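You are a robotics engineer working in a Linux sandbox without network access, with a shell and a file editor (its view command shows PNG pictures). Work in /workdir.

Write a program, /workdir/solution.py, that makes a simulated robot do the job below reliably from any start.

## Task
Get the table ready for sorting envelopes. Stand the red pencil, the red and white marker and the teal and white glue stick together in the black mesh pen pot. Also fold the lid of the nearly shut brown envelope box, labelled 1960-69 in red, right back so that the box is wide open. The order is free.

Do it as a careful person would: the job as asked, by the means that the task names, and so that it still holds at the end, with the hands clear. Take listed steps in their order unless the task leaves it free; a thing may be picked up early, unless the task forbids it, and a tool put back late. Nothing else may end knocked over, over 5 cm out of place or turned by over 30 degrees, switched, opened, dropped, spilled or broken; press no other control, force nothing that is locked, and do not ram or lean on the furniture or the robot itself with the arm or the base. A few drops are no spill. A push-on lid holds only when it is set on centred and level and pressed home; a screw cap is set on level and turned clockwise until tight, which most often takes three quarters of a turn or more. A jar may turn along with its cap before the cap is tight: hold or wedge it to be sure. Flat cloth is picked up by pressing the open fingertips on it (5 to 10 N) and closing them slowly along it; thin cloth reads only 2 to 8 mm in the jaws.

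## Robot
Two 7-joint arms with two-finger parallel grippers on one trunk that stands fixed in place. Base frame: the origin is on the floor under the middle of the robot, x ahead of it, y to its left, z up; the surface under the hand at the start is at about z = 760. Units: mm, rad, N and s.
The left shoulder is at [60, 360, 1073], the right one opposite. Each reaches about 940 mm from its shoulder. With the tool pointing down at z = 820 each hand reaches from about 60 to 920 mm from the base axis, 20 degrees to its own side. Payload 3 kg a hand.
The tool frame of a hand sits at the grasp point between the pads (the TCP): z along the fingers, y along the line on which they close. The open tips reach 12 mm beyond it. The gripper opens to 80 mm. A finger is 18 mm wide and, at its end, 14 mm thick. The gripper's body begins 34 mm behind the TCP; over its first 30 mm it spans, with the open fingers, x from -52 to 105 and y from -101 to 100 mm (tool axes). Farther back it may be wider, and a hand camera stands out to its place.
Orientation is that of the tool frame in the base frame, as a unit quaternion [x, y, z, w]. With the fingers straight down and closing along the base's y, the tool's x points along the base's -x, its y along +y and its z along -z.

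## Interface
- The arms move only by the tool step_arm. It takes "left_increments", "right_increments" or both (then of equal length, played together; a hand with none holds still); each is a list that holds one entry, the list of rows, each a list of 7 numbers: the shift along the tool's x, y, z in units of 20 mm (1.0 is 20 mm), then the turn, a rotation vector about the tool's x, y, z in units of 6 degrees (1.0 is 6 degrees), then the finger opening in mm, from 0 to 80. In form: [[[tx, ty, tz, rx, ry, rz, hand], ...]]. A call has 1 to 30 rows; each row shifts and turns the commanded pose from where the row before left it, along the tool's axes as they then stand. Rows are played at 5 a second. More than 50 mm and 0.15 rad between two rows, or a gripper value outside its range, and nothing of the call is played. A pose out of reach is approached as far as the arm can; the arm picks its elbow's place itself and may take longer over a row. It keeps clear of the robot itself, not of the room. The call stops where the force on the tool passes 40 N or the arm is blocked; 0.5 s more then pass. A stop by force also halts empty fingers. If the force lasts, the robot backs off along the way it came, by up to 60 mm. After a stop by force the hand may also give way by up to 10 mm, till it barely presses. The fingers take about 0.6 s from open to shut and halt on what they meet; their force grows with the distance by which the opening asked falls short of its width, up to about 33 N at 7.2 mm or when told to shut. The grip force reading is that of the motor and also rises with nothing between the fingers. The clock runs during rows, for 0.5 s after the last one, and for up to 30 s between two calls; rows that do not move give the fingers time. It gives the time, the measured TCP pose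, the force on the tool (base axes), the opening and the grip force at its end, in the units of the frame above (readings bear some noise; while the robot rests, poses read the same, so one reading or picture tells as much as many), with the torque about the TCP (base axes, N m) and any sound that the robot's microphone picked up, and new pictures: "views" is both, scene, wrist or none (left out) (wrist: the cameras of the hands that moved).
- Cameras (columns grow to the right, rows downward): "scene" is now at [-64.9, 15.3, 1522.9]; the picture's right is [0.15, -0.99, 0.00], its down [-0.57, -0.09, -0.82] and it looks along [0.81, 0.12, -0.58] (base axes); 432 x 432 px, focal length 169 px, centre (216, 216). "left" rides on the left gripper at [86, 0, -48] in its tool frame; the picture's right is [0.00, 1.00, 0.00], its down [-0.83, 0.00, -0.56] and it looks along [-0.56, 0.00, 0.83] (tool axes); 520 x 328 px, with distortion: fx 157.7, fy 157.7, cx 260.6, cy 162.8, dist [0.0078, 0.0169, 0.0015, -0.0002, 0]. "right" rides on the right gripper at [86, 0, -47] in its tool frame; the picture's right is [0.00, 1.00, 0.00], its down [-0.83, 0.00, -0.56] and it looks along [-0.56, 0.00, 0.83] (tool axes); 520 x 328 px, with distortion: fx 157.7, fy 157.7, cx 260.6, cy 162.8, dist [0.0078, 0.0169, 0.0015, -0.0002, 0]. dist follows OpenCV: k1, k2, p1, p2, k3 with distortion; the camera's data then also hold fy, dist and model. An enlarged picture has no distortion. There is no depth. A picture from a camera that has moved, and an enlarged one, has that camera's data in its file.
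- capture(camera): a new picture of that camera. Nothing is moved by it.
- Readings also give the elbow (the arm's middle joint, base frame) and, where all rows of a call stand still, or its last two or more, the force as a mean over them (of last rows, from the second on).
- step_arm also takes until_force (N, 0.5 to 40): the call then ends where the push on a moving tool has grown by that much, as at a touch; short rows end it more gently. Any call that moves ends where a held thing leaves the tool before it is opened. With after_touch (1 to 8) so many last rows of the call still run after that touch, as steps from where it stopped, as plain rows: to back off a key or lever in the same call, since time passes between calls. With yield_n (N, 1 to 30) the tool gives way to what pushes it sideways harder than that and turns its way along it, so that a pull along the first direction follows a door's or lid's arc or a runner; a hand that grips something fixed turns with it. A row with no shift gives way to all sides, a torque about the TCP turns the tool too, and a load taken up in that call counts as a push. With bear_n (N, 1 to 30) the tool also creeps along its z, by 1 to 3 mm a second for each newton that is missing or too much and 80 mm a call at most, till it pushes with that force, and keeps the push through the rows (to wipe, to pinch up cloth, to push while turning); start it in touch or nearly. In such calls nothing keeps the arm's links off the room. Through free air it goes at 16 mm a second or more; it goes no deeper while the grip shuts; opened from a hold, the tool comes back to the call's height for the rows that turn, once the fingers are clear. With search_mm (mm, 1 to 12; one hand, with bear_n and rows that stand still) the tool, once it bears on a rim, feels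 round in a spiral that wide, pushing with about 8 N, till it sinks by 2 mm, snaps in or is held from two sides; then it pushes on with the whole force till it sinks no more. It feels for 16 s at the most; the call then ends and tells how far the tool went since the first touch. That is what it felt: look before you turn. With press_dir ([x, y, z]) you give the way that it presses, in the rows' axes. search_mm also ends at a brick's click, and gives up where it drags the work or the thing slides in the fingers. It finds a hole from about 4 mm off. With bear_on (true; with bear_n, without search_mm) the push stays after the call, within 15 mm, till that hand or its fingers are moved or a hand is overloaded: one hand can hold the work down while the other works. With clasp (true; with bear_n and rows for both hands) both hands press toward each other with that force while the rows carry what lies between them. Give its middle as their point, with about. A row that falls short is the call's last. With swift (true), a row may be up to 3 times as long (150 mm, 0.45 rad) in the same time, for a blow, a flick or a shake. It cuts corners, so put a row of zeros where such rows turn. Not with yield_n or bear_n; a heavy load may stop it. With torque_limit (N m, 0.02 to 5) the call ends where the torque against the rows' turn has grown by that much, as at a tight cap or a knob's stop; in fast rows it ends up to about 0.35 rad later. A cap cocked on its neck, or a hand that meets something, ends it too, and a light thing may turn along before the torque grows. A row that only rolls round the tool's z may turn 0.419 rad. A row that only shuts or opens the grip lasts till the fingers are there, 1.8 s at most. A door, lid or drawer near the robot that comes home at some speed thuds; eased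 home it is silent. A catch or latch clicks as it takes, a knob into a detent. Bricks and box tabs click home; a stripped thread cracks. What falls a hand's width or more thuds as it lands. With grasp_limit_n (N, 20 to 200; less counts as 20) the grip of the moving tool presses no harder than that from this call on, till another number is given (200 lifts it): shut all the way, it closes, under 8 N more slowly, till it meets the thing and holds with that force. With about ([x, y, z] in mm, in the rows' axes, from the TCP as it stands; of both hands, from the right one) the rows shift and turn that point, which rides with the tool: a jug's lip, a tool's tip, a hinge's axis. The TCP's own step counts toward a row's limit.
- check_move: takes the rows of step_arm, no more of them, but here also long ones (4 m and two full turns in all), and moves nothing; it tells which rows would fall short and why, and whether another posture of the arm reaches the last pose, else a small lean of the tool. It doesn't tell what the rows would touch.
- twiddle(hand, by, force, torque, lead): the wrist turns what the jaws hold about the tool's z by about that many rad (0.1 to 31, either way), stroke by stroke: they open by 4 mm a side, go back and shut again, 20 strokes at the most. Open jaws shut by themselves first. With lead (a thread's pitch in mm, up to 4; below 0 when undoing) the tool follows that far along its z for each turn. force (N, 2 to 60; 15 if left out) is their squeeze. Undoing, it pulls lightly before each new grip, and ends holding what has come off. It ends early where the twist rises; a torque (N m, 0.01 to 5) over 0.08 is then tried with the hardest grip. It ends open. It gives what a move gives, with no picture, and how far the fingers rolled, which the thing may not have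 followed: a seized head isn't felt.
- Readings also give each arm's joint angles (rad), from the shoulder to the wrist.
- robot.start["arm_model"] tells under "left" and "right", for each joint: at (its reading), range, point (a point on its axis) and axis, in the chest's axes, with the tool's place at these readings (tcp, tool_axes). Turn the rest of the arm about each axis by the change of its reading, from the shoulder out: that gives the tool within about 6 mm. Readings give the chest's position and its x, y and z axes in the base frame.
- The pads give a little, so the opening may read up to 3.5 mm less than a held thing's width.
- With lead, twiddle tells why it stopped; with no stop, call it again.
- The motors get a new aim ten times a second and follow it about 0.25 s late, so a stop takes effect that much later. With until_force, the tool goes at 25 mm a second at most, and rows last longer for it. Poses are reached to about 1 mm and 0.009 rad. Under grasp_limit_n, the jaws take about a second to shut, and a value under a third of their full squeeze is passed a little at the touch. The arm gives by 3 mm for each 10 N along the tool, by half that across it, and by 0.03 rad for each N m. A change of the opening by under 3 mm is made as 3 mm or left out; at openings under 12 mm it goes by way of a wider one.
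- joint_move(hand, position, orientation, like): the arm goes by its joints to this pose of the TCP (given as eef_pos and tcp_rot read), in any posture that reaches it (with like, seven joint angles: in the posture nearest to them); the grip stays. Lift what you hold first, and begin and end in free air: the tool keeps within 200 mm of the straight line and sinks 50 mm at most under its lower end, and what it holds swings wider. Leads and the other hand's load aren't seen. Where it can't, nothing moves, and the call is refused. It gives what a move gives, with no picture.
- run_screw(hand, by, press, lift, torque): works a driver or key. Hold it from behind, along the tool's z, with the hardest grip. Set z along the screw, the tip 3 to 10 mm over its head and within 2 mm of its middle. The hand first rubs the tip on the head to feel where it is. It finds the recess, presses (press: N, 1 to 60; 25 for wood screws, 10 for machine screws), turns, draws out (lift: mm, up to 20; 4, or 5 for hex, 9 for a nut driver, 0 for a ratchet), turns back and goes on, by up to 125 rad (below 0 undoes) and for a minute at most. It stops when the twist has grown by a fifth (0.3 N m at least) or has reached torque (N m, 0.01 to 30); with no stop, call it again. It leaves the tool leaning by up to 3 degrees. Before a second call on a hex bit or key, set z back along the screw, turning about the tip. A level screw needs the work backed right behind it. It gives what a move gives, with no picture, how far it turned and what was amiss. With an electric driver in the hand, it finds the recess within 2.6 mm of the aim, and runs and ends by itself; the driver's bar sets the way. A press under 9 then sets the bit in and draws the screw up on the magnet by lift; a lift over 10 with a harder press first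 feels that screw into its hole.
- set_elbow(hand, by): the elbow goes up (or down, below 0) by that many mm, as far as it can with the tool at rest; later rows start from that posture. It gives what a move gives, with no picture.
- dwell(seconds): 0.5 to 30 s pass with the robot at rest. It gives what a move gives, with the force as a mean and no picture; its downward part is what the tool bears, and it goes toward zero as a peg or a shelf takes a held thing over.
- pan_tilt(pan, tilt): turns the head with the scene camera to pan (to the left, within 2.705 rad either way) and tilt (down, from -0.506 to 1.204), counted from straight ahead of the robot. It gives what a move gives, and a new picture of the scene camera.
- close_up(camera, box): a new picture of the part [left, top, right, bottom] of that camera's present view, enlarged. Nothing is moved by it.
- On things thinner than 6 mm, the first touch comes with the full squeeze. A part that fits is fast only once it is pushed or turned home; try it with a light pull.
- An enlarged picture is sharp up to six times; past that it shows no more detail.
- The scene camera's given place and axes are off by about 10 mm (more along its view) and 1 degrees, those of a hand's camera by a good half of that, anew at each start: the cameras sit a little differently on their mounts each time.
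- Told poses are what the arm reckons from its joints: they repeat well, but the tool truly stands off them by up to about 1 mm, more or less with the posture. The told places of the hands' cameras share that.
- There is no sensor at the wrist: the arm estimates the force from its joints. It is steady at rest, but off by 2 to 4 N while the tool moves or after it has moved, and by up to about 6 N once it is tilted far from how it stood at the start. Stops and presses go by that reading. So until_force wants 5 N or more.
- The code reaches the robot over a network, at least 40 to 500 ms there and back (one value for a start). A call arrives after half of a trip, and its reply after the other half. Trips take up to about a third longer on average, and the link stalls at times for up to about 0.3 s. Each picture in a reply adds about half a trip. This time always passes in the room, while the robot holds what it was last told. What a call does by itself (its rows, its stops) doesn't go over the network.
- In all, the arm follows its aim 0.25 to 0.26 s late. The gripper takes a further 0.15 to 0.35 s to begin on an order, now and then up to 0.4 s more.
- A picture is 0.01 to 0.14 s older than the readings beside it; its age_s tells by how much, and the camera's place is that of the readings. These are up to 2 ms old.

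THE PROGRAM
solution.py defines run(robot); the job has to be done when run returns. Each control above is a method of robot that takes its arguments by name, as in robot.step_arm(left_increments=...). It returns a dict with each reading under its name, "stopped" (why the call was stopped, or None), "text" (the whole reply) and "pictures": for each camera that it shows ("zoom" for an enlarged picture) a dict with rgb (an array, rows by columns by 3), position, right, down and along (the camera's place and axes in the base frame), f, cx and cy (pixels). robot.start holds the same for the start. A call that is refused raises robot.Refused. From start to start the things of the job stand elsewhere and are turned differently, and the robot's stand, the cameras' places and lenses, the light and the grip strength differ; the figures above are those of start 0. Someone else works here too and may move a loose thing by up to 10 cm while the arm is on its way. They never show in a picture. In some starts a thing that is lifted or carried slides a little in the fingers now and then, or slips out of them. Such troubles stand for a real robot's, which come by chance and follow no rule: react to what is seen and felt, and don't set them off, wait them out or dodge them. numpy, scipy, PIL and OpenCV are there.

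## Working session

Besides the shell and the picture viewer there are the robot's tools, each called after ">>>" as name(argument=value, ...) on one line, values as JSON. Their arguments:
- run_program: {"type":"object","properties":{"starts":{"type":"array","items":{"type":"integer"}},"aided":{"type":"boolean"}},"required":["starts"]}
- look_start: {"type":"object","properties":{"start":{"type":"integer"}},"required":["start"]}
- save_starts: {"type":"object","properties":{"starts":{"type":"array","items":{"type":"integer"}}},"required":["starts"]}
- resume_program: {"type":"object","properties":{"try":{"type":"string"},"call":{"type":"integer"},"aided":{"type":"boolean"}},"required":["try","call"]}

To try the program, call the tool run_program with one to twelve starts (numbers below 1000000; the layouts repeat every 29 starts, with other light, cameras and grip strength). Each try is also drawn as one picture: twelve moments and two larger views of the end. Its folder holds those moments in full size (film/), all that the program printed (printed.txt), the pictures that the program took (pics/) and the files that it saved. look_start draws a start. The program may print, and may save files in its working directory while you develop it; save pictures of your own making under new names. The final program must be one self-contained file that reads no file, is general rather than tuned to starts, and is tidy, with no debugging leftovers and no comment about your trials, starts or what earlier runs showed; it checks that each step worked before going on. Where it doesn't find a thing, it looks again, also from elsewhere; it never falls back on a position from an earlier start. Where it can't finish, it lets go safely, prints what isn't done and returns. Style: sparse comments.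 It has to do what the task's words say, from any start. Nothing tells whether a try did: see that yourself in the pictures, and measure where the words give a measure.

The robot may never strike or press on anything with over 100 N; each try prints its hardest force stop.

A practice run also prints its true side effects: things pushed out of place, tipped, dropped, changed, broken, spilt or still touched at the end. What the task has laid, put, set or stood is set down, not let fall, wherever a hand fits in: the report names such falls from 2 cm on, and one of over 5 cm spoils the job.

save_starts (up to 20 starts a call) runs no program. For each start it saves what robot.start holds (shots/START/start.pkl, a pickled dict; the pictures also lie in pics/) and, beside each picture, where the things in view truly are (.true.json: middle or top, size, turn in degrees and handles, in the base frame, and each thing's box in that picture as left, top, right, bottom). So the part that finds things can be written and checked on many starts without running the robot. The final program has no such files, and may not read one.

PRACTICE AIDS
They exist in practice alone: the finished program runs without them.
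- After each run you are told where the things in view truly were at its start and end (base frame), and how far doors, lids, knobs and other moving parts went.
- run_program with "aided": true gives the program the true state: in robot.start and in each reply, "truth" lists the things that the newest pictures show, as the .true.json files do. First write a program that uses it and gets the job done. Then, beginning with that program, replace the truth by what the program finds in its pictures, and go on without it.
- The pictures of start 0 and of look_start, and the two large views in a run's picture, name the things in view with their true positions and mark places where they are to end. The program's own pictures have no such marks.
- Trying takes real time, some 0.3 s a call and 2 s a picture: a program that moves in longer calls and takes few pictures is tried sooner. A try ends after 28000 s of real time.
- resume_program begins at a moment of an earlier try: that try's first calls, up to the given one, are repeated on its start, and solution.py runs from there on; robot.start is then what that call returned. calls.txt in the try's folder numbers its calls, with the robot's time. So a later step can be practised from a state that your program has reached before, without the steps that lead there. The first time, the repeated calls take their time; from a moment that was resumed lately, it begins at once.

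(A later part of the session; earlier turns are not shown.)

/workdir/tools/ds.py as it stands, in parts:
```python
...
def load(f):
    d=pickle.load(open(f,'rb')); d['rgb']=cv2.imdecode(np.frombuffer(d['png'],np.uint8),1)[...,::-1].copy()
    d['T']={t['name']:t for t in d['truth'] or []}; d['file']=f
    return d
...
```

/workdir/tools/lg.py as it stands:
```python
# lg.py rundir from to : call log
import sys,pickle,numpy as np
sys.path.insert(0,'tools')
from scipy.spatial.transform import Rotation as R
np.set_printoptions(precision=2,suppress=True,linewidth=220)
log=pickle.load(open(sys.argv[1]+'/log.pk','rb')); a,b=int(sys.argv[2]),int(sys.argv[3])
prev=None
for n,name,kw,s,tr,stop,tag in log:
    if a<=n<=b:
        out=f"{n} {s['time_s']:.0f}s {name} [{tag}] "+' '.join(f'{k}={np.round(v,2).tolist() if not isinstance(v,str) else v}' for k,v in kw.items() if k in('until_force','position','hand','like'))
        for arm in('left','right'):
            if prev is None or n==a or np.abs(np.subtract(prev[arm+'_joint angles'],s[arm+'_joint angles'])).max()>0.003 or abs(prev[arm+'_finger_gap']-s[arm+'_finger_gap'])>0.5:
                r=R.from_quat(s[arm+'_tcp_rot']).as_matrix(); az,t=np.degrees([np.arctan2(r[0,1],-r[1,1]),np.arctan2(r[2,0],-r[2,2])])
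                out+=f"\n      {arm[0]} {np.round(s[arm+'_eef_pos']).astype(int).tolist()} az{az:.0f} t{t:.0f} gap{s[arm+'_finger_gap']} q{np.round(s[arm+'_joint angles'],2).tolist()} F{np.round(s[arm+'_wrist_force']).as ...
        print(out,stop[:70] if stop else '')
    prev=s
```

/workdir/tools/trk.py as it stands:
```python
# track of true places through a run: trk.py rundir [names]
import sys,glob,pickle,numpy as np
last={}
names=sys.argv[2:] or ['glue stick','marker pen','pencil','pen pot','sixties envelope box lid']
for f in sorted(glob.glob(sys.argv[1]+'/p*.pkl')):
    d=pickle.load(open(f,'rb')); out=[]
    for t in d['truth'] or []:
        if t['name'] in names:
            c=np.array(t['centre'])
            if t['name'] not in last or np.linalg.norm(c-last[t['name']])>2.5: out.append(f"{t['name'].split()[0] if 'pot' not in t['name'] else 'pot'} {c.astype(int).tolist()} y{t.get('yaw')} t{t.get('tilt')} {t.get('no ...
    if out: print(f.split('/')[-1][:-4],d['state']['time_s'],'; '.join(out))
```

>>> run_program(starts=[6,8,9,20,25,14,16,17,18,19,21,22], aided=true)

```text
start 6: the program ran to its end; ended at 350 s after 185 calls; force stops 0; side effects: none; picture: runs/016_start6/film.png
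truly, at the start (base frame, mm): glue stick middle [554.0, 262.0, 808.0], turned -106.0 degrees; pen pot middle [480.0, -180.0, 809.0], turned 110.0 degrees; marker pen middle [376.0, -60.0, 769.0], turned 90.0 degrees; pencil middle [494.0, -47.0, 764.0], turned -41.0 degrees; sixties envelope box lid middle [839.0, 35.0, 907.0], turned to 18.2 degrees (shut 0.0, open 178.0); first-day cover stack middle [652.0, 372.0, 820.0], turned -91.0 degrees; first-day cover stack middle [665.0, 372.0, 820.0], turned -91.0 degrees; first-day cover stack middle [679.0, 372.0, 820.0], turned -91.0 degrees; first-day cover stack middle [692.0, 371.0, 820.0], turned -91.0 degrees; first-day cover stack middle [705.0, 371.0, 820.0], turned -91.0 degrees
truly, at the end (base frame, mm): glue stick middle [495.0, -187.0, 812.0], turned -107.0 degrees; pen pot middle [480.0, -180.0, 809.0], turned 110.0 degrees; marker pen middle [471.0, -167.0, 831.0], turned -85.0 degrees; pencil middle [457.0, -201.0, 850.0], turned 37.0 degrees; sixties envelope box lid middle [840.0, 254.0, 894.0], turned to 180.1 degrees (shut 0.0, open 178.0)
truly, parts that move: sixties envelope box lid turns from 0 (shut) to 178 (open) degrees: 18.2 at the start, 18.2 to 180.1 on the way, 180.1 at the end
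[48] glue l [554. 262.] 0 
[102] mark l [376. -15.] 44 
   [116] step_arm stopped: stopped in row 14 (left hand): the held thing left the tool; the commanded pose is now the measured one
the left arm was stopped: stopped in row 14 (left hand): the held thing left the tool; the commanded pose is now the measured one
[116] setdown
[126] mark l [411. -21.] 44 
[158] penc r [449.  -9.] 44 
Done.
real 344 cpu 17 calls 185

start 8: the program ran to its end; ended at 421 s after 235 calls; force stops 0; side effects: none; picture: runs/016_start8/film.png
truly, at the start (base frame, mm): glue stick middle [406.0, 148.0, 808.0], turned 130.0 degrees; pen pot middle [331.0, -189.0, 809.0], turned -1.0 degrees; marker pen middle [317.0, -47.0, 769.0], turned 162.0 degrees; pencil middle [527.0, -171.0, 764.0], turned -137.0 degrees; sixties envelope box lid middle [789.0, 35.0, 907.0], turned to 18.2 degrees (shut 0.0, open 178.0)
truly, at the end (base frame, mm): glue stick middle [317.0, -181.0, 813.0], turned 130.0 degrees; pen pot middle [331.0, -189.0, 809.0], turned -1.0 degrees; marker pen middle [317.0, -203.0, 830.0], turned 171.0 degrees; pencil middle [357.0, -172.0, 849.0], turned -142.0 degrees; sixties envelope box lid middle [790.0, 254.0, 894.0], turned to 180.1 degrees (shut 0.0, open 178.0)
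truly, parts that move: sixties envelope box lid turns from 0 (shut) to 178 (open) degrees: 18.2 at the start, 18.2 to 180.1 on the way, 180.1 at the end
[46] glue l [405. 149.] 0 
[102] mark l [271. -33.] 44 
[111] mark l [321. -42.] 44 
[125] slid [-4, 1]
[142] penc l [ 501. -194.] 0 relay
[154] setdown
   [157] step_arm stopped: stopped in row 5 (left hand): the held thing left the tool; the commanded pose is now the measured one
the left arm was stopped: stopped in row 5 (left hand): the held thing left the tool; the commanded pose is now the measured one
[157] setdown
[167] penc l [ 502. -132.] 0 relay
[179] setdown
[193] penc l [446.  30.] 26 
[202] penc l [440.  26.] 44 
[207] penc l [446.  30.] 44 
Done.
real 427 cpu 20 calls 235

start 9: the program ran to its end; ended at 350 s after 164 calls; force stops 0; side effects: none; picture: runs/016_start9/film.png
truly, at the start (base frame, mm): glue stick middle [523.0, 163.0, 808.0], turned 106.0 degrees; pen pot middle [558.0, -220.0, 809.0], turned 104.0 degrees; marker pen middle [590.0, -19.0, 769.0], turned -43.0 degrees; pencil middle [571.0, 214.0, 764.0], turned 89.0 degrees; sixties envelope box lid middle [889.0, 85.0, 907.0], turned to 18.2 degrees (shut 0.0, open 178.0)
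truly, at the end (base frame, mm): glue stick middle [539.0, -220.0, 812.0], turned 106.0 degrees; pen pot middle [558.0, -220.0, 809.0], turned 104.0 degrees; marker pen middle [575.0, -222.0, 831.0], turned 116.0 degrees; pencil middle [563.0, -190.0, 849.0], turned -95.0 degrees; sixties envelope box lid middle [890.0, 304.0, 894.0], turned to 180.1 degrees (shut 0.0, open 178.0)
truly, parts that move: sixties envelope box lid turns from 0 (shut) to 178 (open) degrees: 18.2 at the start, 18.2 to 180.1 on the way, 180.1 at the end
[51] glue l [523. 165.] 0 
[105] mark r [556.  15.] 44 
[135] penc l [570. 154.] 44 
Done.
real 348 cpu 16 calls 164

start 20: the program ran to its end; ended at 491 s after 267 calls; force stops 0; side effects: none; picture: runs/016_start20/film.png
truly, at the start (base frame, mm): glue stick middle [344.0, 311.0, 808.0], turned -84.0 degrees; pen pot middle [476.0, -301.0, 809.0], turned 78.0 degrees; marker pen middle [394.0, 18.0, 769.0], turned 72.0 degrees; pencil middle [572.0, -168.0, 764.0], turned 14.0 degrees; sixties envelope box lid middle [839.0, 35.0, 907.0], turned to 18.2 degrees (shut 0.0, open 178.0); first-day cover stack middle [695.0, -138.0, 820.0], turned -88.0 degrees; first-day cover stack middle [652.0, 372.0, 820.0], turned -91.0 degrees
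truly, at the end (base frame, mm): glue stick middle [461.0, -304.0, 812.0], turned 96.0 degrees; pen pot middle [476.0, -303.0, 809.0], turned 78.0 degrees; marker pen middle [499.0, -298.0, 831.0], turned -123.0 degrees; pencil middle [464.0, -287.0, 836.0], turned -12.0 degrees; sixties envelope box lid middle [840.0, 254.0, 894.0], turned to 180.1 degrees (shut 0.0, open 178.0)
truly, parts that move: sixties envelope box lid turns from 0 (shut) to 178 (open) degrees: 18.2 at the start, 18.2 to 180.1 on the way, 180.1 at the end
[48] glue r [344. 310.] 0 
   [61] step_arm stopped: stopped in row 12 (right hand): the held thing left the tool; the commanded pose is now the measured one
the right arm was stopped: stopped in row 12 (right hand): the held thing left the tool; the commanded pose is now the measured one
[61] setdown
[73] glue r [440.  68.] 44 
[128] mark l [378. -28.] 44 
   [140] step_arm stopped: stopped in row 8 (left hand): the held thing left the tool; the commanded pose is now the measured one
the left arm was stopped: stopped in row 8 (left hand): the held thing left the tool; the commanded pose is now the measured one
[140] setdown
[150] mark l [403. -64.] 44 
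[182] penc l [ 572. -168.] 0 relay
[194] setdown
[208] penc l [381.  -1.] 44 
   [220] step_arm stopped: stopped in row 4 (left hand): the held thing left the tool; the commanded pose is now the measured one
the left arm was stopped: stopped in row 4 (left hand): the held thing left the tool; the commanded pose is now the measured one
[220] setdown
[230] penc l [416.  -2.] 44 
[236] penc l [374.  -0.] 26 
Done.
real 450 cpu 20 calls 267

start 25: the program ran to its end; ended at 444 s after 235 calls; force stops 0; side effects: none; picture: runs/016_start25/film.png
truly, at the start (base frame, mm): glue stick middle [579.0, 298.0, 808.0], turned -178.0 degrees; pen pot middle [477.0, -84.0, 809.0], turned -138.0 degrees; marker pen middle [617.0, -65.0, 769.0], turned -94.0 degrees; pencil middle [594.0, 33.0, 764.0], turned 6.0 degrees; sixties envelope box lid middle [889.0, 35.0, 907.0], turned to 18.2 degrees (shut 0.0, open 178.0); first-day cover stack middle [702.0, 372.0, 820.0], turned -91.0 degrees; first-day cover stack middle [715.0, 372.0, 820.0], turned -91.0 degrees; first-day cover stack middle [729.0, 372.0, 820.0], turned -91.0 degrees
truly, at the end (base frame, mm): glue stick middle [493.0, -88.0, 812.0], turned -178.0 degrees; pen pot middle [477.0, -84.0, 809.0], turned -138.0 degrees; marker pen middle [462.0, -73.0, 831.0], turned 103.0 degrees; pencil middle [455.0, -107.0, 849.0], turned 45.0 degrees; sixties envelope box lid middle [890.0, 254.0, 894.0], turned to 180.1 degrees (shut 0.0, open 178.0)
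truly, parts that move: sixties envelope box lid turns from 0 (shut) to 178 (open) degrees: 18.2 at the start, 18.2 to 180.1 on the way, 180.1 at the end
[48] glue l [579. 300.] 0 
[102] no grasp
[102] pushclear-marker
[115] mark l [578. -75.] -15 relay
[125] setdown
[139] mark r [445. 181.] 44 
[169] penc l [559.  30.] 0 relay
[178] penc r [567.  31.] 0 relay
[185] penc r [560.  31.] 0 relay
[194] setdown
[208] penc r [470. 102.] 44 
Done.
real 439 cpu 23 calls 235

start 14: the program ran to its end; ended at 284 s after 163 calls; force stops 0; side effects: none; picture: runs/016_start14/film.png
truly, at the start (base frame, mm): glue stick middle [551.0, 115.0, 808.0], turned 102.0 degrees; pen pot middle [348.0, -92.0, 809.0], turned -178.0 degrees; marker pen middle [529.0, -43.0, 769.0], turned -90.0 degrees; pencil middle [358.0, 180.0, 764.0], turned -39.0 degrees; sixties envelope box lid middle [839.0, 35.0, 907.0], turned to 18.2 degrees (shut 0.0, open 178.0); first-day cover stack middle [695.0, -138.0, 820.0], turned -88.0 degrees
truly, at the end (base frame, mm): glue stick middle [365.0, -98.0, 812.0], turned 102.0 degrees; pen pot middle [348.0, -94.0, 809.0], turned -179.0 degrees; marker pen middle [342.0, -79.0, 831.0], turned 139.0 degrees; pencil middle [325.0, -114.0, 850.0], turned -142.0 degrees; sixties envelope box lid middle [840.0, 254.0, 894.0], turned to 180.1 degrees (shut 0.0, open 178.0)
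truly, parts that move: sixties envelope box lid turns from 0 (shut) to 178 (open) degrees: 18.2 at the start, 18.2 to 180.1 on the way, 180.1 at the end
[46] glue l [551. 114.] 0 
[102] mark r [530. -91.] 44 
[116] slid [-2, 1]
[131] penc l [406. 139.] 44 
Done.
real 312 cpu 14 calls 163

start 16: the program ran to its end; ended at 331 s after 177 calls; force stops 0; side effects: none; picture: runs/016_start16/film.png
truly, at the start (base frame, mm): glue stick middle [584.0, 248.0, 808.0], turned 117.0 degrees; pen pot middle [349.0, -34.0, 809.0], turned 100.0 degrees; marker pen middle [455.0, -7.0, 769.0], turned 97.0 degrees; pencil middle [466.0, 162.0, 764.0], turned -35.0 degrees; sixties envelope box lid middle [839.0, 35.0, 907.0], turned to 18.2 degrees (shut 0.0, open 178.0)
truly, at the end (base frame, mm): glue stick middle [365.0, -36.0, 812.0], turned 118.0 degrees; pen pot middle [349.0, -35.0, 809.0], turned 100.0 degrees; marker pen middle [339.0, -22.0, 831.0], turned 169.0 degrees; pencil middle [331.0, -60.0, 849.0], turned 49.0 degrees; sixties envelope box lid middle [840.0, 254.0, 894.0], turned to 180.1 degrees (shut 0.0, open 178.0)
truly, parts that move: sixties envelope box lid turns from 0 (shut) to 178 (open) degrees: 18.2 at the start, 18.2 to 180.1 on the way, 180.1 at the end
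[46] glue l [584. 248.] 0 
[102] mark l [448.  38.] 44 
[118] slid [-1, 1]
[137] penc r [417. 197.] 44 
[147] penc r [418. 249.] 44 
Done.
real 330 cpu 17 calls 177

start 17: the program ran to its end; ended at 295 s after 166 calls; force stops 0; side effects: none; picture: runs/016_start17/film.png
truly, at the start (base frame, mm): glue stick middle [493.0, 81.0, 808.0], turned 51.0 degrees; pen pot middle [493.0, -237.0, 809.0], turned -83.0 degrees; marker pen middle [430.0, -28.0, 769.0], turned 128.0 degrees; pencil middle [574.0, -56.0, 764.0], turned 127.0 degrees; sixties envelope box lid middle [889.0, 35.0, 907.0], turned to 18.2 degrees (shut 0.0, open 178.0)
truly, at the end (base frame, mm): glue stick middle [475.0, -239.0, 812.0], turned 51.0 degrees; pen pot middle [493.0, -237.0, 809.0], turned -82.0 degrees; marker pen middle [511.0, -242.0, 831.0], turned 18.0 degrees; pencil middle [506.0, -209.0, 849.0], turned 60.0 degrees; sixties envelope box lid middle [890.0, 254.0, 894.0], turned to 180.1 degrees (shut 0.0, open 178.0)
truly, parts that move: sixties envelope box lid turns from 0 (shut) to 178 (open) degrees: 18.2 at the start, 18.2 to 180.1 on the way, 180.1 at the end
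[46] glue l [492.  80.] 0 
[102] mark r [400.   7.] 44 
[110] mark r [371. -59.] 44 
[139] penc r [536.  -7.] 44 
Done.
real 327 cpu 16 calls 166

start 18: the program ran to its end; ended at 288 s after 172 calls; force stops 0; side effects: none; picture: runs/016_start18/film.png
truly, at the start (base frame, mm): glue stick middle [355.0, 257.0, 808.0], turned 166.0 degrees; pen pot middle [518.0, -436.0, 809.0], turned -162.0 degrees; marker pen middle [472.0, -154.0, 769.0], turned 13.0 degrees; pencil middle [557.0, 111.0, 764.0], turned -46.0 degrees; sixties envelope box lid middle [889.0, -15.0, 907.0], turned to 18.2 degrees (shut 0.0, open 178.0); first-day cover stack middle [745.0, -188.0, 820.0], turned -88.0 degrees; first-day cover stack middle [756.0, -188.0, 820.0], turned -88.0 degrees; first-day cover stack middle [770.0, -187.0, 820.0], turned -88.0 degrees; first-day cover stack middle [786.0, -187.0, 820.0], turned -88.0 degrees; first-day cover stack middle [799.0, -187.0, 820.0], turned -88.0 degrees; first-day cover stack middle [811.0, -186.0, 820.0], turned -88.0 degrees; first-day cover stack middle [825.0, -186.0, 820.0], turned -88.0 degrees; first-day cover stack middle [838.0, -186.0, 820.0], turned -88.0 degrees; first-day cover middle [844.0, -185.0, 821.0], turned -88.0 degrees
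truly, at the end (base frame, mm): glue stick middle [505.0, -434.0, 812.0], turned 151.0 degrees; pen pot middle [518.0, -436.0, 809.0], turned -162.0 degrees; marker pen middle [534.0, -439.0, 831.0], turned 18.0 degrees; pencil middle [499.0, -449.0, 838.0], turned -14.0 degrees; sixties envelope box lid middle [890.0, 204.0, 894.0], turned to 180.1 degrees (shut 0.0, open 178.0)
truly, parts that move: sixties envelope box lid turns from 0 (shut) to 178 (open) degrees: 18.2 at the start, 18.2 to 180.1 on the way, 180.1 at the end; seventies envelope box lid turns from 0 (shut) to 178 (open) degrees: 212 at the start, 212 to 212 on the way, 212 at the end
[51] glue r [354. 257.] 0 
[114] mark r [ 517. -141.] 44 
[127] slid [-2, 1]
[145] penc r [514. 154.] 44 
[158] slid [-2, -1]
Done.
real 316 cpu 16 calls 172

start 19: the program ran to its end; ended at 282 s after 164 calls; force stops 0; side effects: none; picture: runs/016_start19/film.png
truly, at the start (base frame, mm): glue stick middle [255.0, -35.0, 808.0], turned 177.0 degrees; pen pot middle [358.0, -325.0, 809.0], turned -73.0 degrees; marker pen middle [535.0, -135.0, 769.0], turned -178.0 degrees; pencil middle [490.0, 5.0, 764.0], turned -19.0 degrees; sixties envelope box lid middle [789.0, -15.0, 907.0], turned to 18.2 degrees (shut 0.0, open 178.0); first-day cover stack middle [670.0, 321.0, 820.0], turned -91.0 degrees; first-day cover stack middle [655.0, 321.0, 820.0], turned -91.0 degrees; first-day cover stack middle [684.0, 321.0, 820.0], turned -91.0 degrees; first-day cover stack middle [642.0, 322.0, 820.0], turned -91.0 degrees; first-day cover stack middle [695.0, 321.0, 820.0], turned -91.0 degrees; first-day cover stack middle [629.0, 322.0, 820.0], turned -91.0 degrees; first-day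 cover stack middle [707.0, 321.0, 820.0], turned -91.0 degrees; first-day cover stack middle [615.0, 322.0, 820.0], turned -91.0 degrees; first-day cover stack middle [720.0, 321.0, 820.0], turned -91.0 degrees; first-day cover stack middle [602.0, 322.0, 820.0], turned -91.0 degrees; first-day cover stack middle [735.0, 321.0, 820.0], turned -91.0 degrees
truly, at the end (base frame, mm): glue stick middle [343.0, -331.0, 812.0], turned 177.0 degrees; pen pot middle [358.0, -325.0, 809.0], turned -73.0 degrees; marker pen middle [375.0, -323.0, 831.0], turned -151.0 degrees; pencil middle [357.0, -294.0, 849.0], turned -84.0 degrees; sixties envelope box lid middle [789.0, 204.0, 894.0], turned to 180.1 degrees (shut 0.0, open 178.0)
truly, parts that move: sixties envelope box lid turns from 0 (shut) to 178 (open) degrees: 18.2 at the start, 18.2 to 180.1 on the way, 180.1 at the end
[49] glue l [255. -35.] 0 
[105] mark l [ 489. -136.] 44 
[137] penc r [434.  25.] 44 
Done.
real 322 cpu 15 calls 164

start 21: the program ran to its end; ended at 279 s after 165 calls; force stops 0; side effects: none; picture: runs/016_start21/film.png
truly, at the start (base frame, mm): glue stick middle [462.0, 209.0, 808.0], turned -90.0 degrees; pen pot middle [391.0, -230.0, 809.0], turned -5.0 degrees; marker pen middle [361.0, -30.0, 769.0], turned 98.0 degrees; pencil middle [532.0, 52.0, 764.0], turned 46.0 degrees; sixties envelope box lid middle [839.0, 85.0, 907.0], turned to 18.2 degrees (shut 0.0, open 178.0); first-day cover stack middle [652.0, 422.0, 820.0], turned -91.0 degrees; first-day cover stack middle [665.0, 422.0, 820.0], turned -91.0 degrees; first-day cover stack middle [679.0, 422.0, 820.0], turned -91.0 degrees; first-day cover stack middle [692.0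, 422.0, 820.0], turned -91.0 degrees; first-day cover stack middle [705.0, 421.0, 820.0], turned -91.0 degrees; first-day cover stack middle [720.0, 421.0, 820.0], turned -91.0 degrees; first-day cover stack middle [734.0, 421.0, 820.0], turned -91.0 degrees; first-day cover stack middle [745.0, 421.0, 820.0], turned -91.0 degrees; first-day cover stack middle [757.0, 421.0, 820.0], turned -91.0 degrees; first-day cover stack middle [770.0, 421.0, 820.0], turned -91.0 degrees; first-day cover stack middle [785.0, 421.0, 820.0], turned -91.0 degrees
truly, at the end (base frame, mm): glue stick middle [376.0, -227.0, 812.0], turned -90.0 degrees; pen pot middle [391.0, -230.0, 809.0], turned -5.0 degrees; marker pen middle [412.0, -232.0, 831.0], turned 124.0 degrees; pencil middle [389.0, -261.0, 849.0], turned 76.0 degrees; sixties envelope box lid middle [840.0, 304.0, 894.0], turned to 180.1 degrees (shut 0.0, open 178.0)
truly, parts that move: sixties envelope box lid turns from 0 (shut) to 178 (open) degrees: 18.2 at the start, 18.2 to 180.1 on the way, 180.1 at the end
[51] glue l [461. 211.] 0 
[105] mark r [352.  19.] 44 
[118] slid [-2, 2]
[133] penc l [489.  11.] 44 
   [146] check: left hand would fall short: row 18 (row 18: the arm would meet the oth
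Done.
real 320 cpu 16 calls 165

start 22: the program ran to its end; ended at 486 s after 271 calls; force stops 0; side effects: none; picture: runs/016_start22/film.png
truly, at the start (base frame, mm): glue stick middle [330.0, 142.0, 808.0], turned -175.0 degrees; pen pot middle [402.0, -462.0, 809.0], turned -84.0 degrees; marker pen middle [392.0, -43.0, 769.0], turned -154.0 degrees; pencil middle [570.0, -185.0, 764.0], turned 22.0 degrees; sixties envelope box lid middle [839.0, -15.0, 907.0], turned to 18.2 degrees (shut 0.0, open 178.0)
truly, at the end (base frame, mm): glue stick middle [416.0, -450.0, 812.0], turned 49.0 degrees; pen pot middle [402.0, -462.0, 809.0], turned -84.0 degrees; marker pen middle [405.0, -479.0, 831.0], turned 70.0 degrees; pencil middle [380.0, -446.0, 844.0], turned -50.0 degrees; sixties envelope box lid middle [840.0, 204.0, 894.0], turned to 180.1 degrees (shut 0.0, open 178.0)
truly, parts that move: sixties envelope box lid turns from 0 (shut) to 178 (open) degrees: 18.2 at the start, 18.2 to 180.1 on the way, 180.1 at the end
[48] glue r [330. 143.] 25 
[103] mark r [436. -23.] 44 
[131] penc r [ 514. -207.] 35 
the right arm fell short
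[144] penc r [ 514. -207.] 35 
the right arm fell short
[157] penc r [ 515. -207.] 35 
the right arm fell short
[170] penc l [ 539. -197.] 0 relay
[181] penc l [ 517. -207.] 0 relay
[186] penc l [ 511. -209.] 0 relay
[194] penc r [ 522. -204.] 35 
the right arm fell short
[210] penc l [ 539. -197.] 0 relay
[222] setdown
[236] penc r [391. -31.] 44 
   [249] check: right hand would fall short: row 11, 12, 13, 14, 15, 16, 17 (row 11: j
   [250] check: right hand would fall short: row 12, 13, 14, 15 (row 12: joint 2, 7 at
   [251] check: right hand would fall short: row 11, 12, 13, 14, 15, 16, 17, 18, 19, 2
   [252] check: right hand would fall short: row 16, 17 (row 16: joint 4 at its end (1
   [253] check: right hand would fall short: row 18, 19 (row 18: the arm would meet th
Done.
real 445 cpu 23 calls 271
```

```bash
cd /workdir && python tools/lg.py runs/016_start22 129 146; python tools/lg.py runs/016_start22 168 195 | grep -v close_up; python tools/trk.py runs/016_start22 pencil
```

```text
129 237s joint_move [locate-pencil] hand=right position=[487.67, -39.81, 1063.47] like=[0.79, 0.07, 0.03, 2.03, -0.59, 1.29, -1.03]
      l [300, 680, 1200] az180 t0 gap0.0 q[-0.89, -0.5, -0.03, 2.24, -0.02, 1.4, -0.91] F[0, -1, 0]
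      r [488, -41, 1063] az-60 t34 gap27.7 q[0.66, 0.07, 0.17, 2.04, -0.6, 1.3, -1.02] F[-2, 1, 0] 
130 238s step_arm [locate-pencil] 
      r [488, -38, 1064] az-60 t34 gap27.7 q[0.66, 0.07, 0.17, 2.02, -0.6, 1.3, -1.02] F[-3, 2, 0] 
131 238s close_up [locate-pencil]  
132 240s step_arm [stand-pencil]  
133 246s joint_move [stand-pencil] hand=right position=[514.47, -206.91, 1060.0] like=[1.48, -0.18, -1.03, 2.17, 2.78, -0.47, 0.28]
      r [514, -207, 1060] az22 t35 gap27.7 q[1.46, -0.18, -1.02, 2.18, 2.78, -0.47, 0.28] F[-2, 0, 0] 
134 249s step_arm [stand-pencil] 
      r [514, -209, 926] az23 t35 gap27.7 q[2.87, -0.12, -2.51, 2.32, 2.87, -0.12, 0.2] F[-4, 2, 2] 
135 250s step_arm [recover] 
      r [501, -215, 946] az23 t35 gap27.7 q[2.23, -0.09, -1.87, 2.35, 2.88, -0.16, 0.19] F[-2, 0, 2] 
136 251s step_arm [recover] 
      r [501, -216, 1060] az23 t35 gap27.7 q[1.47, -0.28, -0.98, 2.24, 2.6, -0.49, 0.45] F[-2, 0, 1] 
137 256s joint_move [recover] hand=right position=[300.0, -680.0, 1200.0] like=[-0.88, -0.5, -0.04, 2.24, -0.02, 1.4, -0.91]
      r [299, -680, 1200] az-180 t0 gap27.7 q[-0.89, -0.51, -0.03, 2.24, -0.02, 1.4, -0.92] F[-1, 0, 2] 
138 257s step_arm [recover] 
      r [300, -680, 1200] az180 t0 gap27.7 q[-0.89, -0.5, -0.03, 2.24, -0.01, 1.41, -0.91] F[-2, 0, 2] 
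139 260s joint_move [inspectpot] hand=right position=[424.62, -423.64, 1073.47] like=[0.07, -0.35, -0.0, 2.44, -0.49, 1.43, -0.81]
      r [424, -423, 1073] az-120 t34 gap27.7 q[0.08, -0.35, 0.0, 2.44, -0.49, 1.43, -0.81] F[-2, 1, 1] 
140 260s step_arm [inspectpot]  
141 260s close_up [inspectpot]  
142 263s joint_move [locate-pencil] hand=right position=[493.38, -49.64, 1063.47] like=[0.77, 0.06, 0.03, 2.05, -0.6, 1.28, -1.04]
      r [493, -49, 1063] az-60 t34 gap27.7 q[0.67, 0.06, 0.14, 2.04, -0.6, 1.29, -1.04] F[-3, -1, 2] 
143 264s step_arm [locate-pencil] 
      r [493, -50, 1064] az-60 t34 gap27.7 q[0.67, 0.05, 0.14, 2.05, -0.6, 1.27, -1.04] F[-2, 0, 2] 
144 264s close_up [locate-pencil]  
145 265s step_arm [stand-pencil]  
146 271s joint_move [stand-pencil] hand=right position=[514.24, -207.19, 1060.0] like=[1.47, -0.19, -1.03, 2.18, 2.77, -0.47, 0.29]
      r [514, -207, 1059] az22 t35 gap27.7 q[1.48, -0.19, -1.03, 2.18, 2.77, -0.47, 0.3] F[-2, 0, 1] 
168 316s joint_move [locate-pencil] hand=right position=[493.42, -49.95, 1063.47] like=[0.77, 0.06, 0.03, 2.05, -0.6, 1.28, -1.04]
      l [300, 680, 1200] az180 t0 gap0.0 q[-0.88, -0.5, -0.04, 2.24, -0.02, 1.4, -0.91] F[0, 0, 0]
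      r [493, -50, 1063] az-60 t34 gap27.7 q[0.68, 0.06, 0.13, 2.05, -0.6, 1.28, -1.04] F[-1, 0, 2] 
169 318s step_arm [locate-pencil]  
171 322s joint_move [stand-pencil] hand=right position=[300.0, -680.0, 1200.0] like=[-0.88, -0.5, -0.04, 2.24, -0.02, 1.4, -0.91]
      r [300, -680, 1200] az-180 t-0 gap27.7 q[-0.89, -0.5, -0.03, 2.24, -0.01, 1.4, -0.92] F[-1, 0, 1] 
172 323s step_arm [stand-pencil]  
173 324s step_arm [stand-pencil] 
      l [300, 680, 1200] az180 t0 gap30.0 q[-0.88, -0.5, -0.04, 2.24, -0.02, 1.4, -0.91] F[0, -1, 0] 
174 329s joint_move [stand-pencil] hand=left position=[539.08, -197.01, 1060.0] like=[0.88, 0.64, -0.03, 1.17, 0.02, 1.33, -1.9]
      l [539, -198, 1060] az22 t0 gap30.0 q[0.88, 0.64, -0.04, 1.18, 0.02, 1.33, -1.9] F[0, 0, -1] 
175 330s step_arm [stand-pencil] 
      l [539, -196, 863] az22 t-0 gap30.0 q[0.88, 0.82, -0.02, 1.38, 0.03, 0.94, -1.9] F[0, -1, -1] 
177 334s step_arm [closeon-pencil] until_force=7
      l [539, -197, 812] az22 t-0 gap30.0 q[0.87, 0.91, -0.01, 1.36, 0.02, 0.87, -1.9] F[0, 0, 0] 
179 336s step_arm [closeon-pencil] until_force=7
      l [538, -197, 775] az23 t1 gap30.0 q[0.87, 0.98, -0.02, 1.34, 0.0, 0.83, -1.88] F[0, -1, -1] 
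181 338s step_arm [stand-pencil] 
      l [539, -197, 862] az23 t0 gap30.0 q[0.89, 0.82, -0.04, 1.38, 0.02, 0.95, -1.89] F[2, 0, 0] 
182 340s step_arm [stand-pencil]  
183 341s step_arm [stand-pencil] 
      l [540, -196, 1061] az23 t1 gap30.0 q[0.86, 0.64, 0.0, 1.17, -0.01, 1.34, -1.88] F[0, 1, 0] 
184 342s joint_move [stand-pencil] hand=left position=[516.92, -206.86, 1060.0] like=[0.92, 0.61, -0.03, 1.22, 0.02, 1.31, -1.87]
      l [517, -206, 1060] az22 t-0 gap30.0 q[0.88, 0.61, 0.01, 1.22, -0.01, 1.31, -1.85] F[1, 0, 0] 
185 344s step_arm [stand-pencil] 
      l [516, -207, 865] az22 t0 gap30.0 q[0.89, 0.79, 0.01, 1.42, -0.01, 0.92, -1.85] F[-1, 0, 0] 
187 346s step_arm [stand-pencil]  
188 347s step_arm [stand-pencil] 
      l [511, -209, 864] az22 t-0 gap30.0 q[0.89, 0.79, 0.01, 1.43, -0.01, 0.92, -1.84] F[0, 0, 0] 
190 350s step_arm [closeon-pencil] until_force=7
      l [511, -209, 810] az22 t-0 gap30.0 q[0.88, 0.88, 0.02, 1.41, -0.02, 0.85, -1.84] F[0, -1, 1] 
192 353s step_arm [closeon-pencil] until_force=7
      l [511, -210, 776] az22 t0 gap30.0 q[0.88, 0.95, 0.02, 1.39, -0.03, 0.8, -1.83] F[0, 0, 1] 
194 355s step_arm [stand-pencil] 
      l [511, -209, 863] az22 t0 gap30.0 q[0.9, 0.79, 0.0, 1.43, -0.01, 0.92, -1.84] F[1, -1, 0] 
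195 356s step_arm [stand-pencil] 
      l [512, -208, 1061] az22 t0 gap30.0 q[0.87, 0.59, 0.04, 1.24, -0.03, 1.3, -1.84] F[0, -1, -1] 
p000_left_ 0.0 pencil [570, -185, 764] y22.0 t0 
p226_left_z_checkhold 410.0 pencil [443, -2, 784] y30.0 t5 
p236_left_z_locate-pencil 423.7 pencil [442, -1, 764] y30.0 t0 
p257_right_z_checkhold 458.0 pencil [409, -343, 843] y90.0 t43 
p259_right_z_insert 461.6 pencil [388, -460, 964] y96.0 t90 
p269_right_z_inspectpot 481.4 pencil [380, -446, 844] y-50.0 t107 
```

View /workdir/runs/016_start22/film.png

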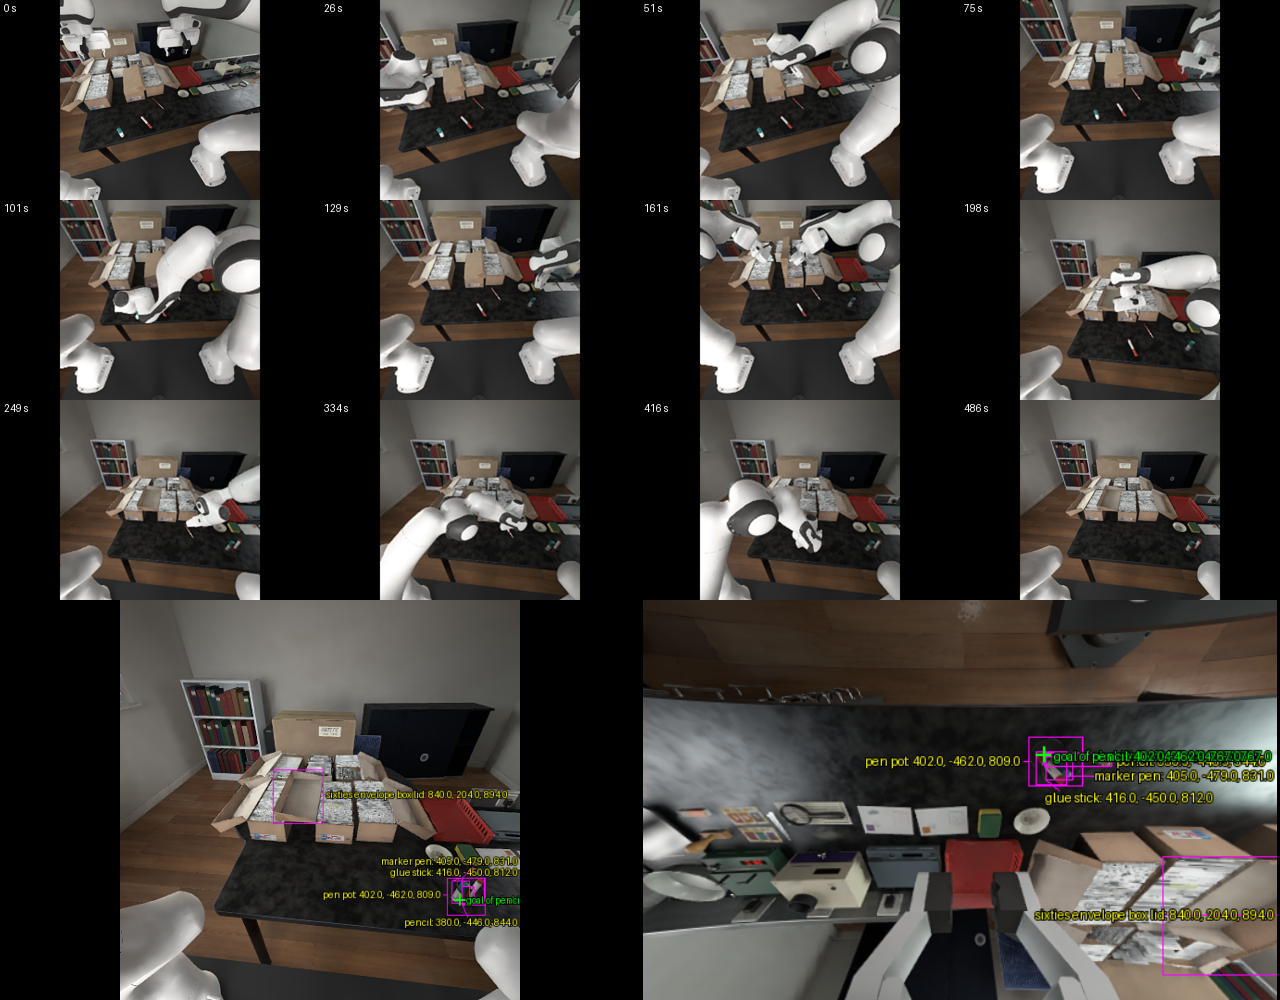

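```bash
cd /workdir && python - <<'EOF'
import pickle,glob,numpy as np
s=pickle.load(open('shots/0/start.pkl','rb')); print(np.array(s['arm_model']['left']['range']).T, np.array(s['arm_model']['right']['range']).T)
Q=[]
for r in sorted(glob.glob('runs/01[456]_*')):
    log=pickle.load(open(r+'/log.pk','rb'))
    q=np.array([l[3][a+'_joint angles'] for l in log for a in('left','right')])
    print(r[5:],q.min(0).round(1),q.max(0).round(1))
EOF
ls runs/016_start22/ | grep -E "p1(7[6-9]|8|9[0-4])"; cat tools/pm.py; python tools/pm.py 3 1 runs/016_start22/p17[6-9]* runs/016_start22/p18*look* runs/016_start22/p19[0-4]*look*
```

```text
[[-2.86234 -1.72788 -2.86234  0.10472 -2.86234 -0.57596 -3.64774]
 [ 2.86234  1.72788  2.86234  3.03687  2.86234  3.12414  2.07694]] [[-2.86234 -1.72788 -2.86234  0.10472 -2.86234 -0.57596 -3.64774]
 [ 2.86234  1.72788  2.86234  3.03687  2.86234  3.12414  2.07694]]
014_start0 [-0.9 -1.  -1.   0.6 -1.   0.1 -2. ] [1.5 1.1 1.6 3.  2.2 1.9 2.1]
015_start1 [-0.8 -0.9 -0.5  1.3 -1.   0.4 -2.3] [1.6 1.  1.6 2.7 1.7 1.9 2. ]
015_start10 [-0.8 -0.5 -0.5  1.1 -1.   0.2 -3. ] [1.3 0.9 0.4 2.6 1.2 2.  1.6]
015_start2 [-0.8 -0.5 -0.3  1.4 -1.1  0.2 -2.6] [1.  0.6 0.5 2.7 1.4 1.9 1.6]
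015_start20 [-0.8 -0.5 -0.3  1.3 -1.9  0.3 -2. ] [1.2 1.  1.  2.6 1.1 1.9 1.6]
015_start25 [-0.8 -0.5 -0.2  1.4 -1.7  0.2 -2.2] [0.9 0.9 0.8 2.6 1.4 1.9 1.6]
015_start3 [-0.8 -0.5 -0.4  0.4 -0.7 -0.4 -2.4] [1.3 1.3 1.  2.6 1.2 2.1 1.9]
015_start4 [-1.5 -1.3 -1.3  0.8 -1.4  0.2 -3.6] [1.5 1.  1.8 2.8 1.5 2.  1.8]
015_start5 [-0.8 -0.5 -1.   1.2 -1.2 -0.3 -2.1] [2.1 1.  0.7 2.8 1.9 1.9 2. ]
015_start6 [-0.8 -0.5 -0.2  1.4 -1.2  0.5 -2.6] [1.1 0.7 0.4 2.6 1.2 1.9 1.6]
015_start7 [-0.8 -1.1 -1.8  0.4 -1.4  0.4 -3.4] [2.1 1.2 0.5 2.7 1.3 2.3 1.6]
015_start8 [-0.8 -0.8 -1.9  0.7 -2.   0.3 -3.3] [2.5 1.  1.  2.7 1.2 2.1 1.6]
015_start9 [-0.8 -0.5 -0.2  0.6 -1.1 -0.  -2.8] [1.2 1.  0.5 2.6 1.  1.9 1.6]
016_start14 [-0.9 -0.5 -0.2  0.9 -0.8  0.4 -3.4] [1.3 0.8 0.4 2.7 1.5 2.3 1.6]
016_start16 [-1.4 -0.5 -0.2  1.2 -1.2  0.4 -2.7] [1.2 1.2 1.9 2.7 1.9 1.9 1.6]
016_start17 [-0.9 -0.5 -0.2  1.  -1.   0.5 -2.7] [1.2 0.9 0.4 2.6 1.1 1.9 1.6]
016_start18 [-0.9 -0.9 -1.8  1.4 -0.8 -0.6 -3.2] [1.6 1.  0.4 2.8 1.3 2.  1.6]
016_start19 [-0.9 -0.5 -0.3  1.  -1.5  0.4 -3.6] [1.1 1.2 0.8 2.9 1.3 1.9 1.6]
016_start20 [-0.9 -0.5 -1.2  1.2 -1.9  0.3 -2.9] [2.1 1.1 0.7 2.7 1.2 2.1 2. ]
016_start21 [-0.9 -0.5 -0.5  1.4 -1.1  0.4 -3.1] [1.3 0.8 0.8 2.7 1.2 1.9 1.6]
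016_start22 [-1.1 -1.5 -2.5  1.2 -2.7 -0.5 -2.2] [2.9 1.  1.8 3.  2.9 1.9 2.1]
016_start25 [-0.9 -0.5 -0.2  1.1 -1.6  0.4 -3.1] [1.  1.  0.6 2.6 1.1 1.9 1.6]
016_start6 [-0.9 -0.5 -0.9  1.4 -1.1  0.  -2.7] [1.8 0.8 1.  2.6 2.  1.9 1.8]
016_start8 [-0.9 -0.5 -0.3  0.6 -2.1  0.2 -3.1] [1.4 1.  0.6 2.7 1.8 2.1 1.6]
016_start9 [-0.9 -0.5 -0.2  0.4 -1.   0.5 -2.7] [0.9 1.1 1.  2.6 1.1 1.9 1.6]
p176_left_z_lookagain-pencil.pkl
p178_left_z_lookagain-pencil.pkl
p180_left_z_lookagain-pencil.pkl
p186_left_z_lookagain-pencil.pkl
p189_left_z_lookagain-pencil.pkl
p191_left_z_lookagain-pencil.pkl
p193_left_z_lookagain-pencil.pkl
# montage of pickled pictures: pm.py cols scale files...
import sys,pickle,cv2,numpy as np
cols,sc=int(sys.argv[1]),float(sys.argv[2])
ims=[]
for f in sys.argv[3:]:
    if f.endswith('.pkl'):
        d=pickle.load(open(f,'rb')); im=cv2.imdecode(np.frombuffer(d['png'],np.uint8),1)
    else: im=cv2.imread(f)
    im=cv2.resize(im,None,fx=sc,fy=sc,interpolation=cv2.INTER_CUBIC if sc>1 else cv2.INTER_AREA)
    p=f.split('/')
    cv2.putText(im,(p[1][4:] if len(p)>2 else '')+' '+p[-1][:-4],(3,12),0,0.42,(0,255,255),1,cv2.LINE_AA); ims.append(im)
w=max(i.shape[1] for i in ims);h=max(i.shape[0] for i in ims)
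W=np.zeros((h*((len(ims)+cols-1)//cols),w*cols,3),np.uint8)
for i,im in enumerate(ims): W[h*(i//cols):h*(i//cols)+im.shape[0],w*(i%cols):w*(i%cols)+im.shape[1]]=im
cv2.imwrite('view/m.png',W)
```

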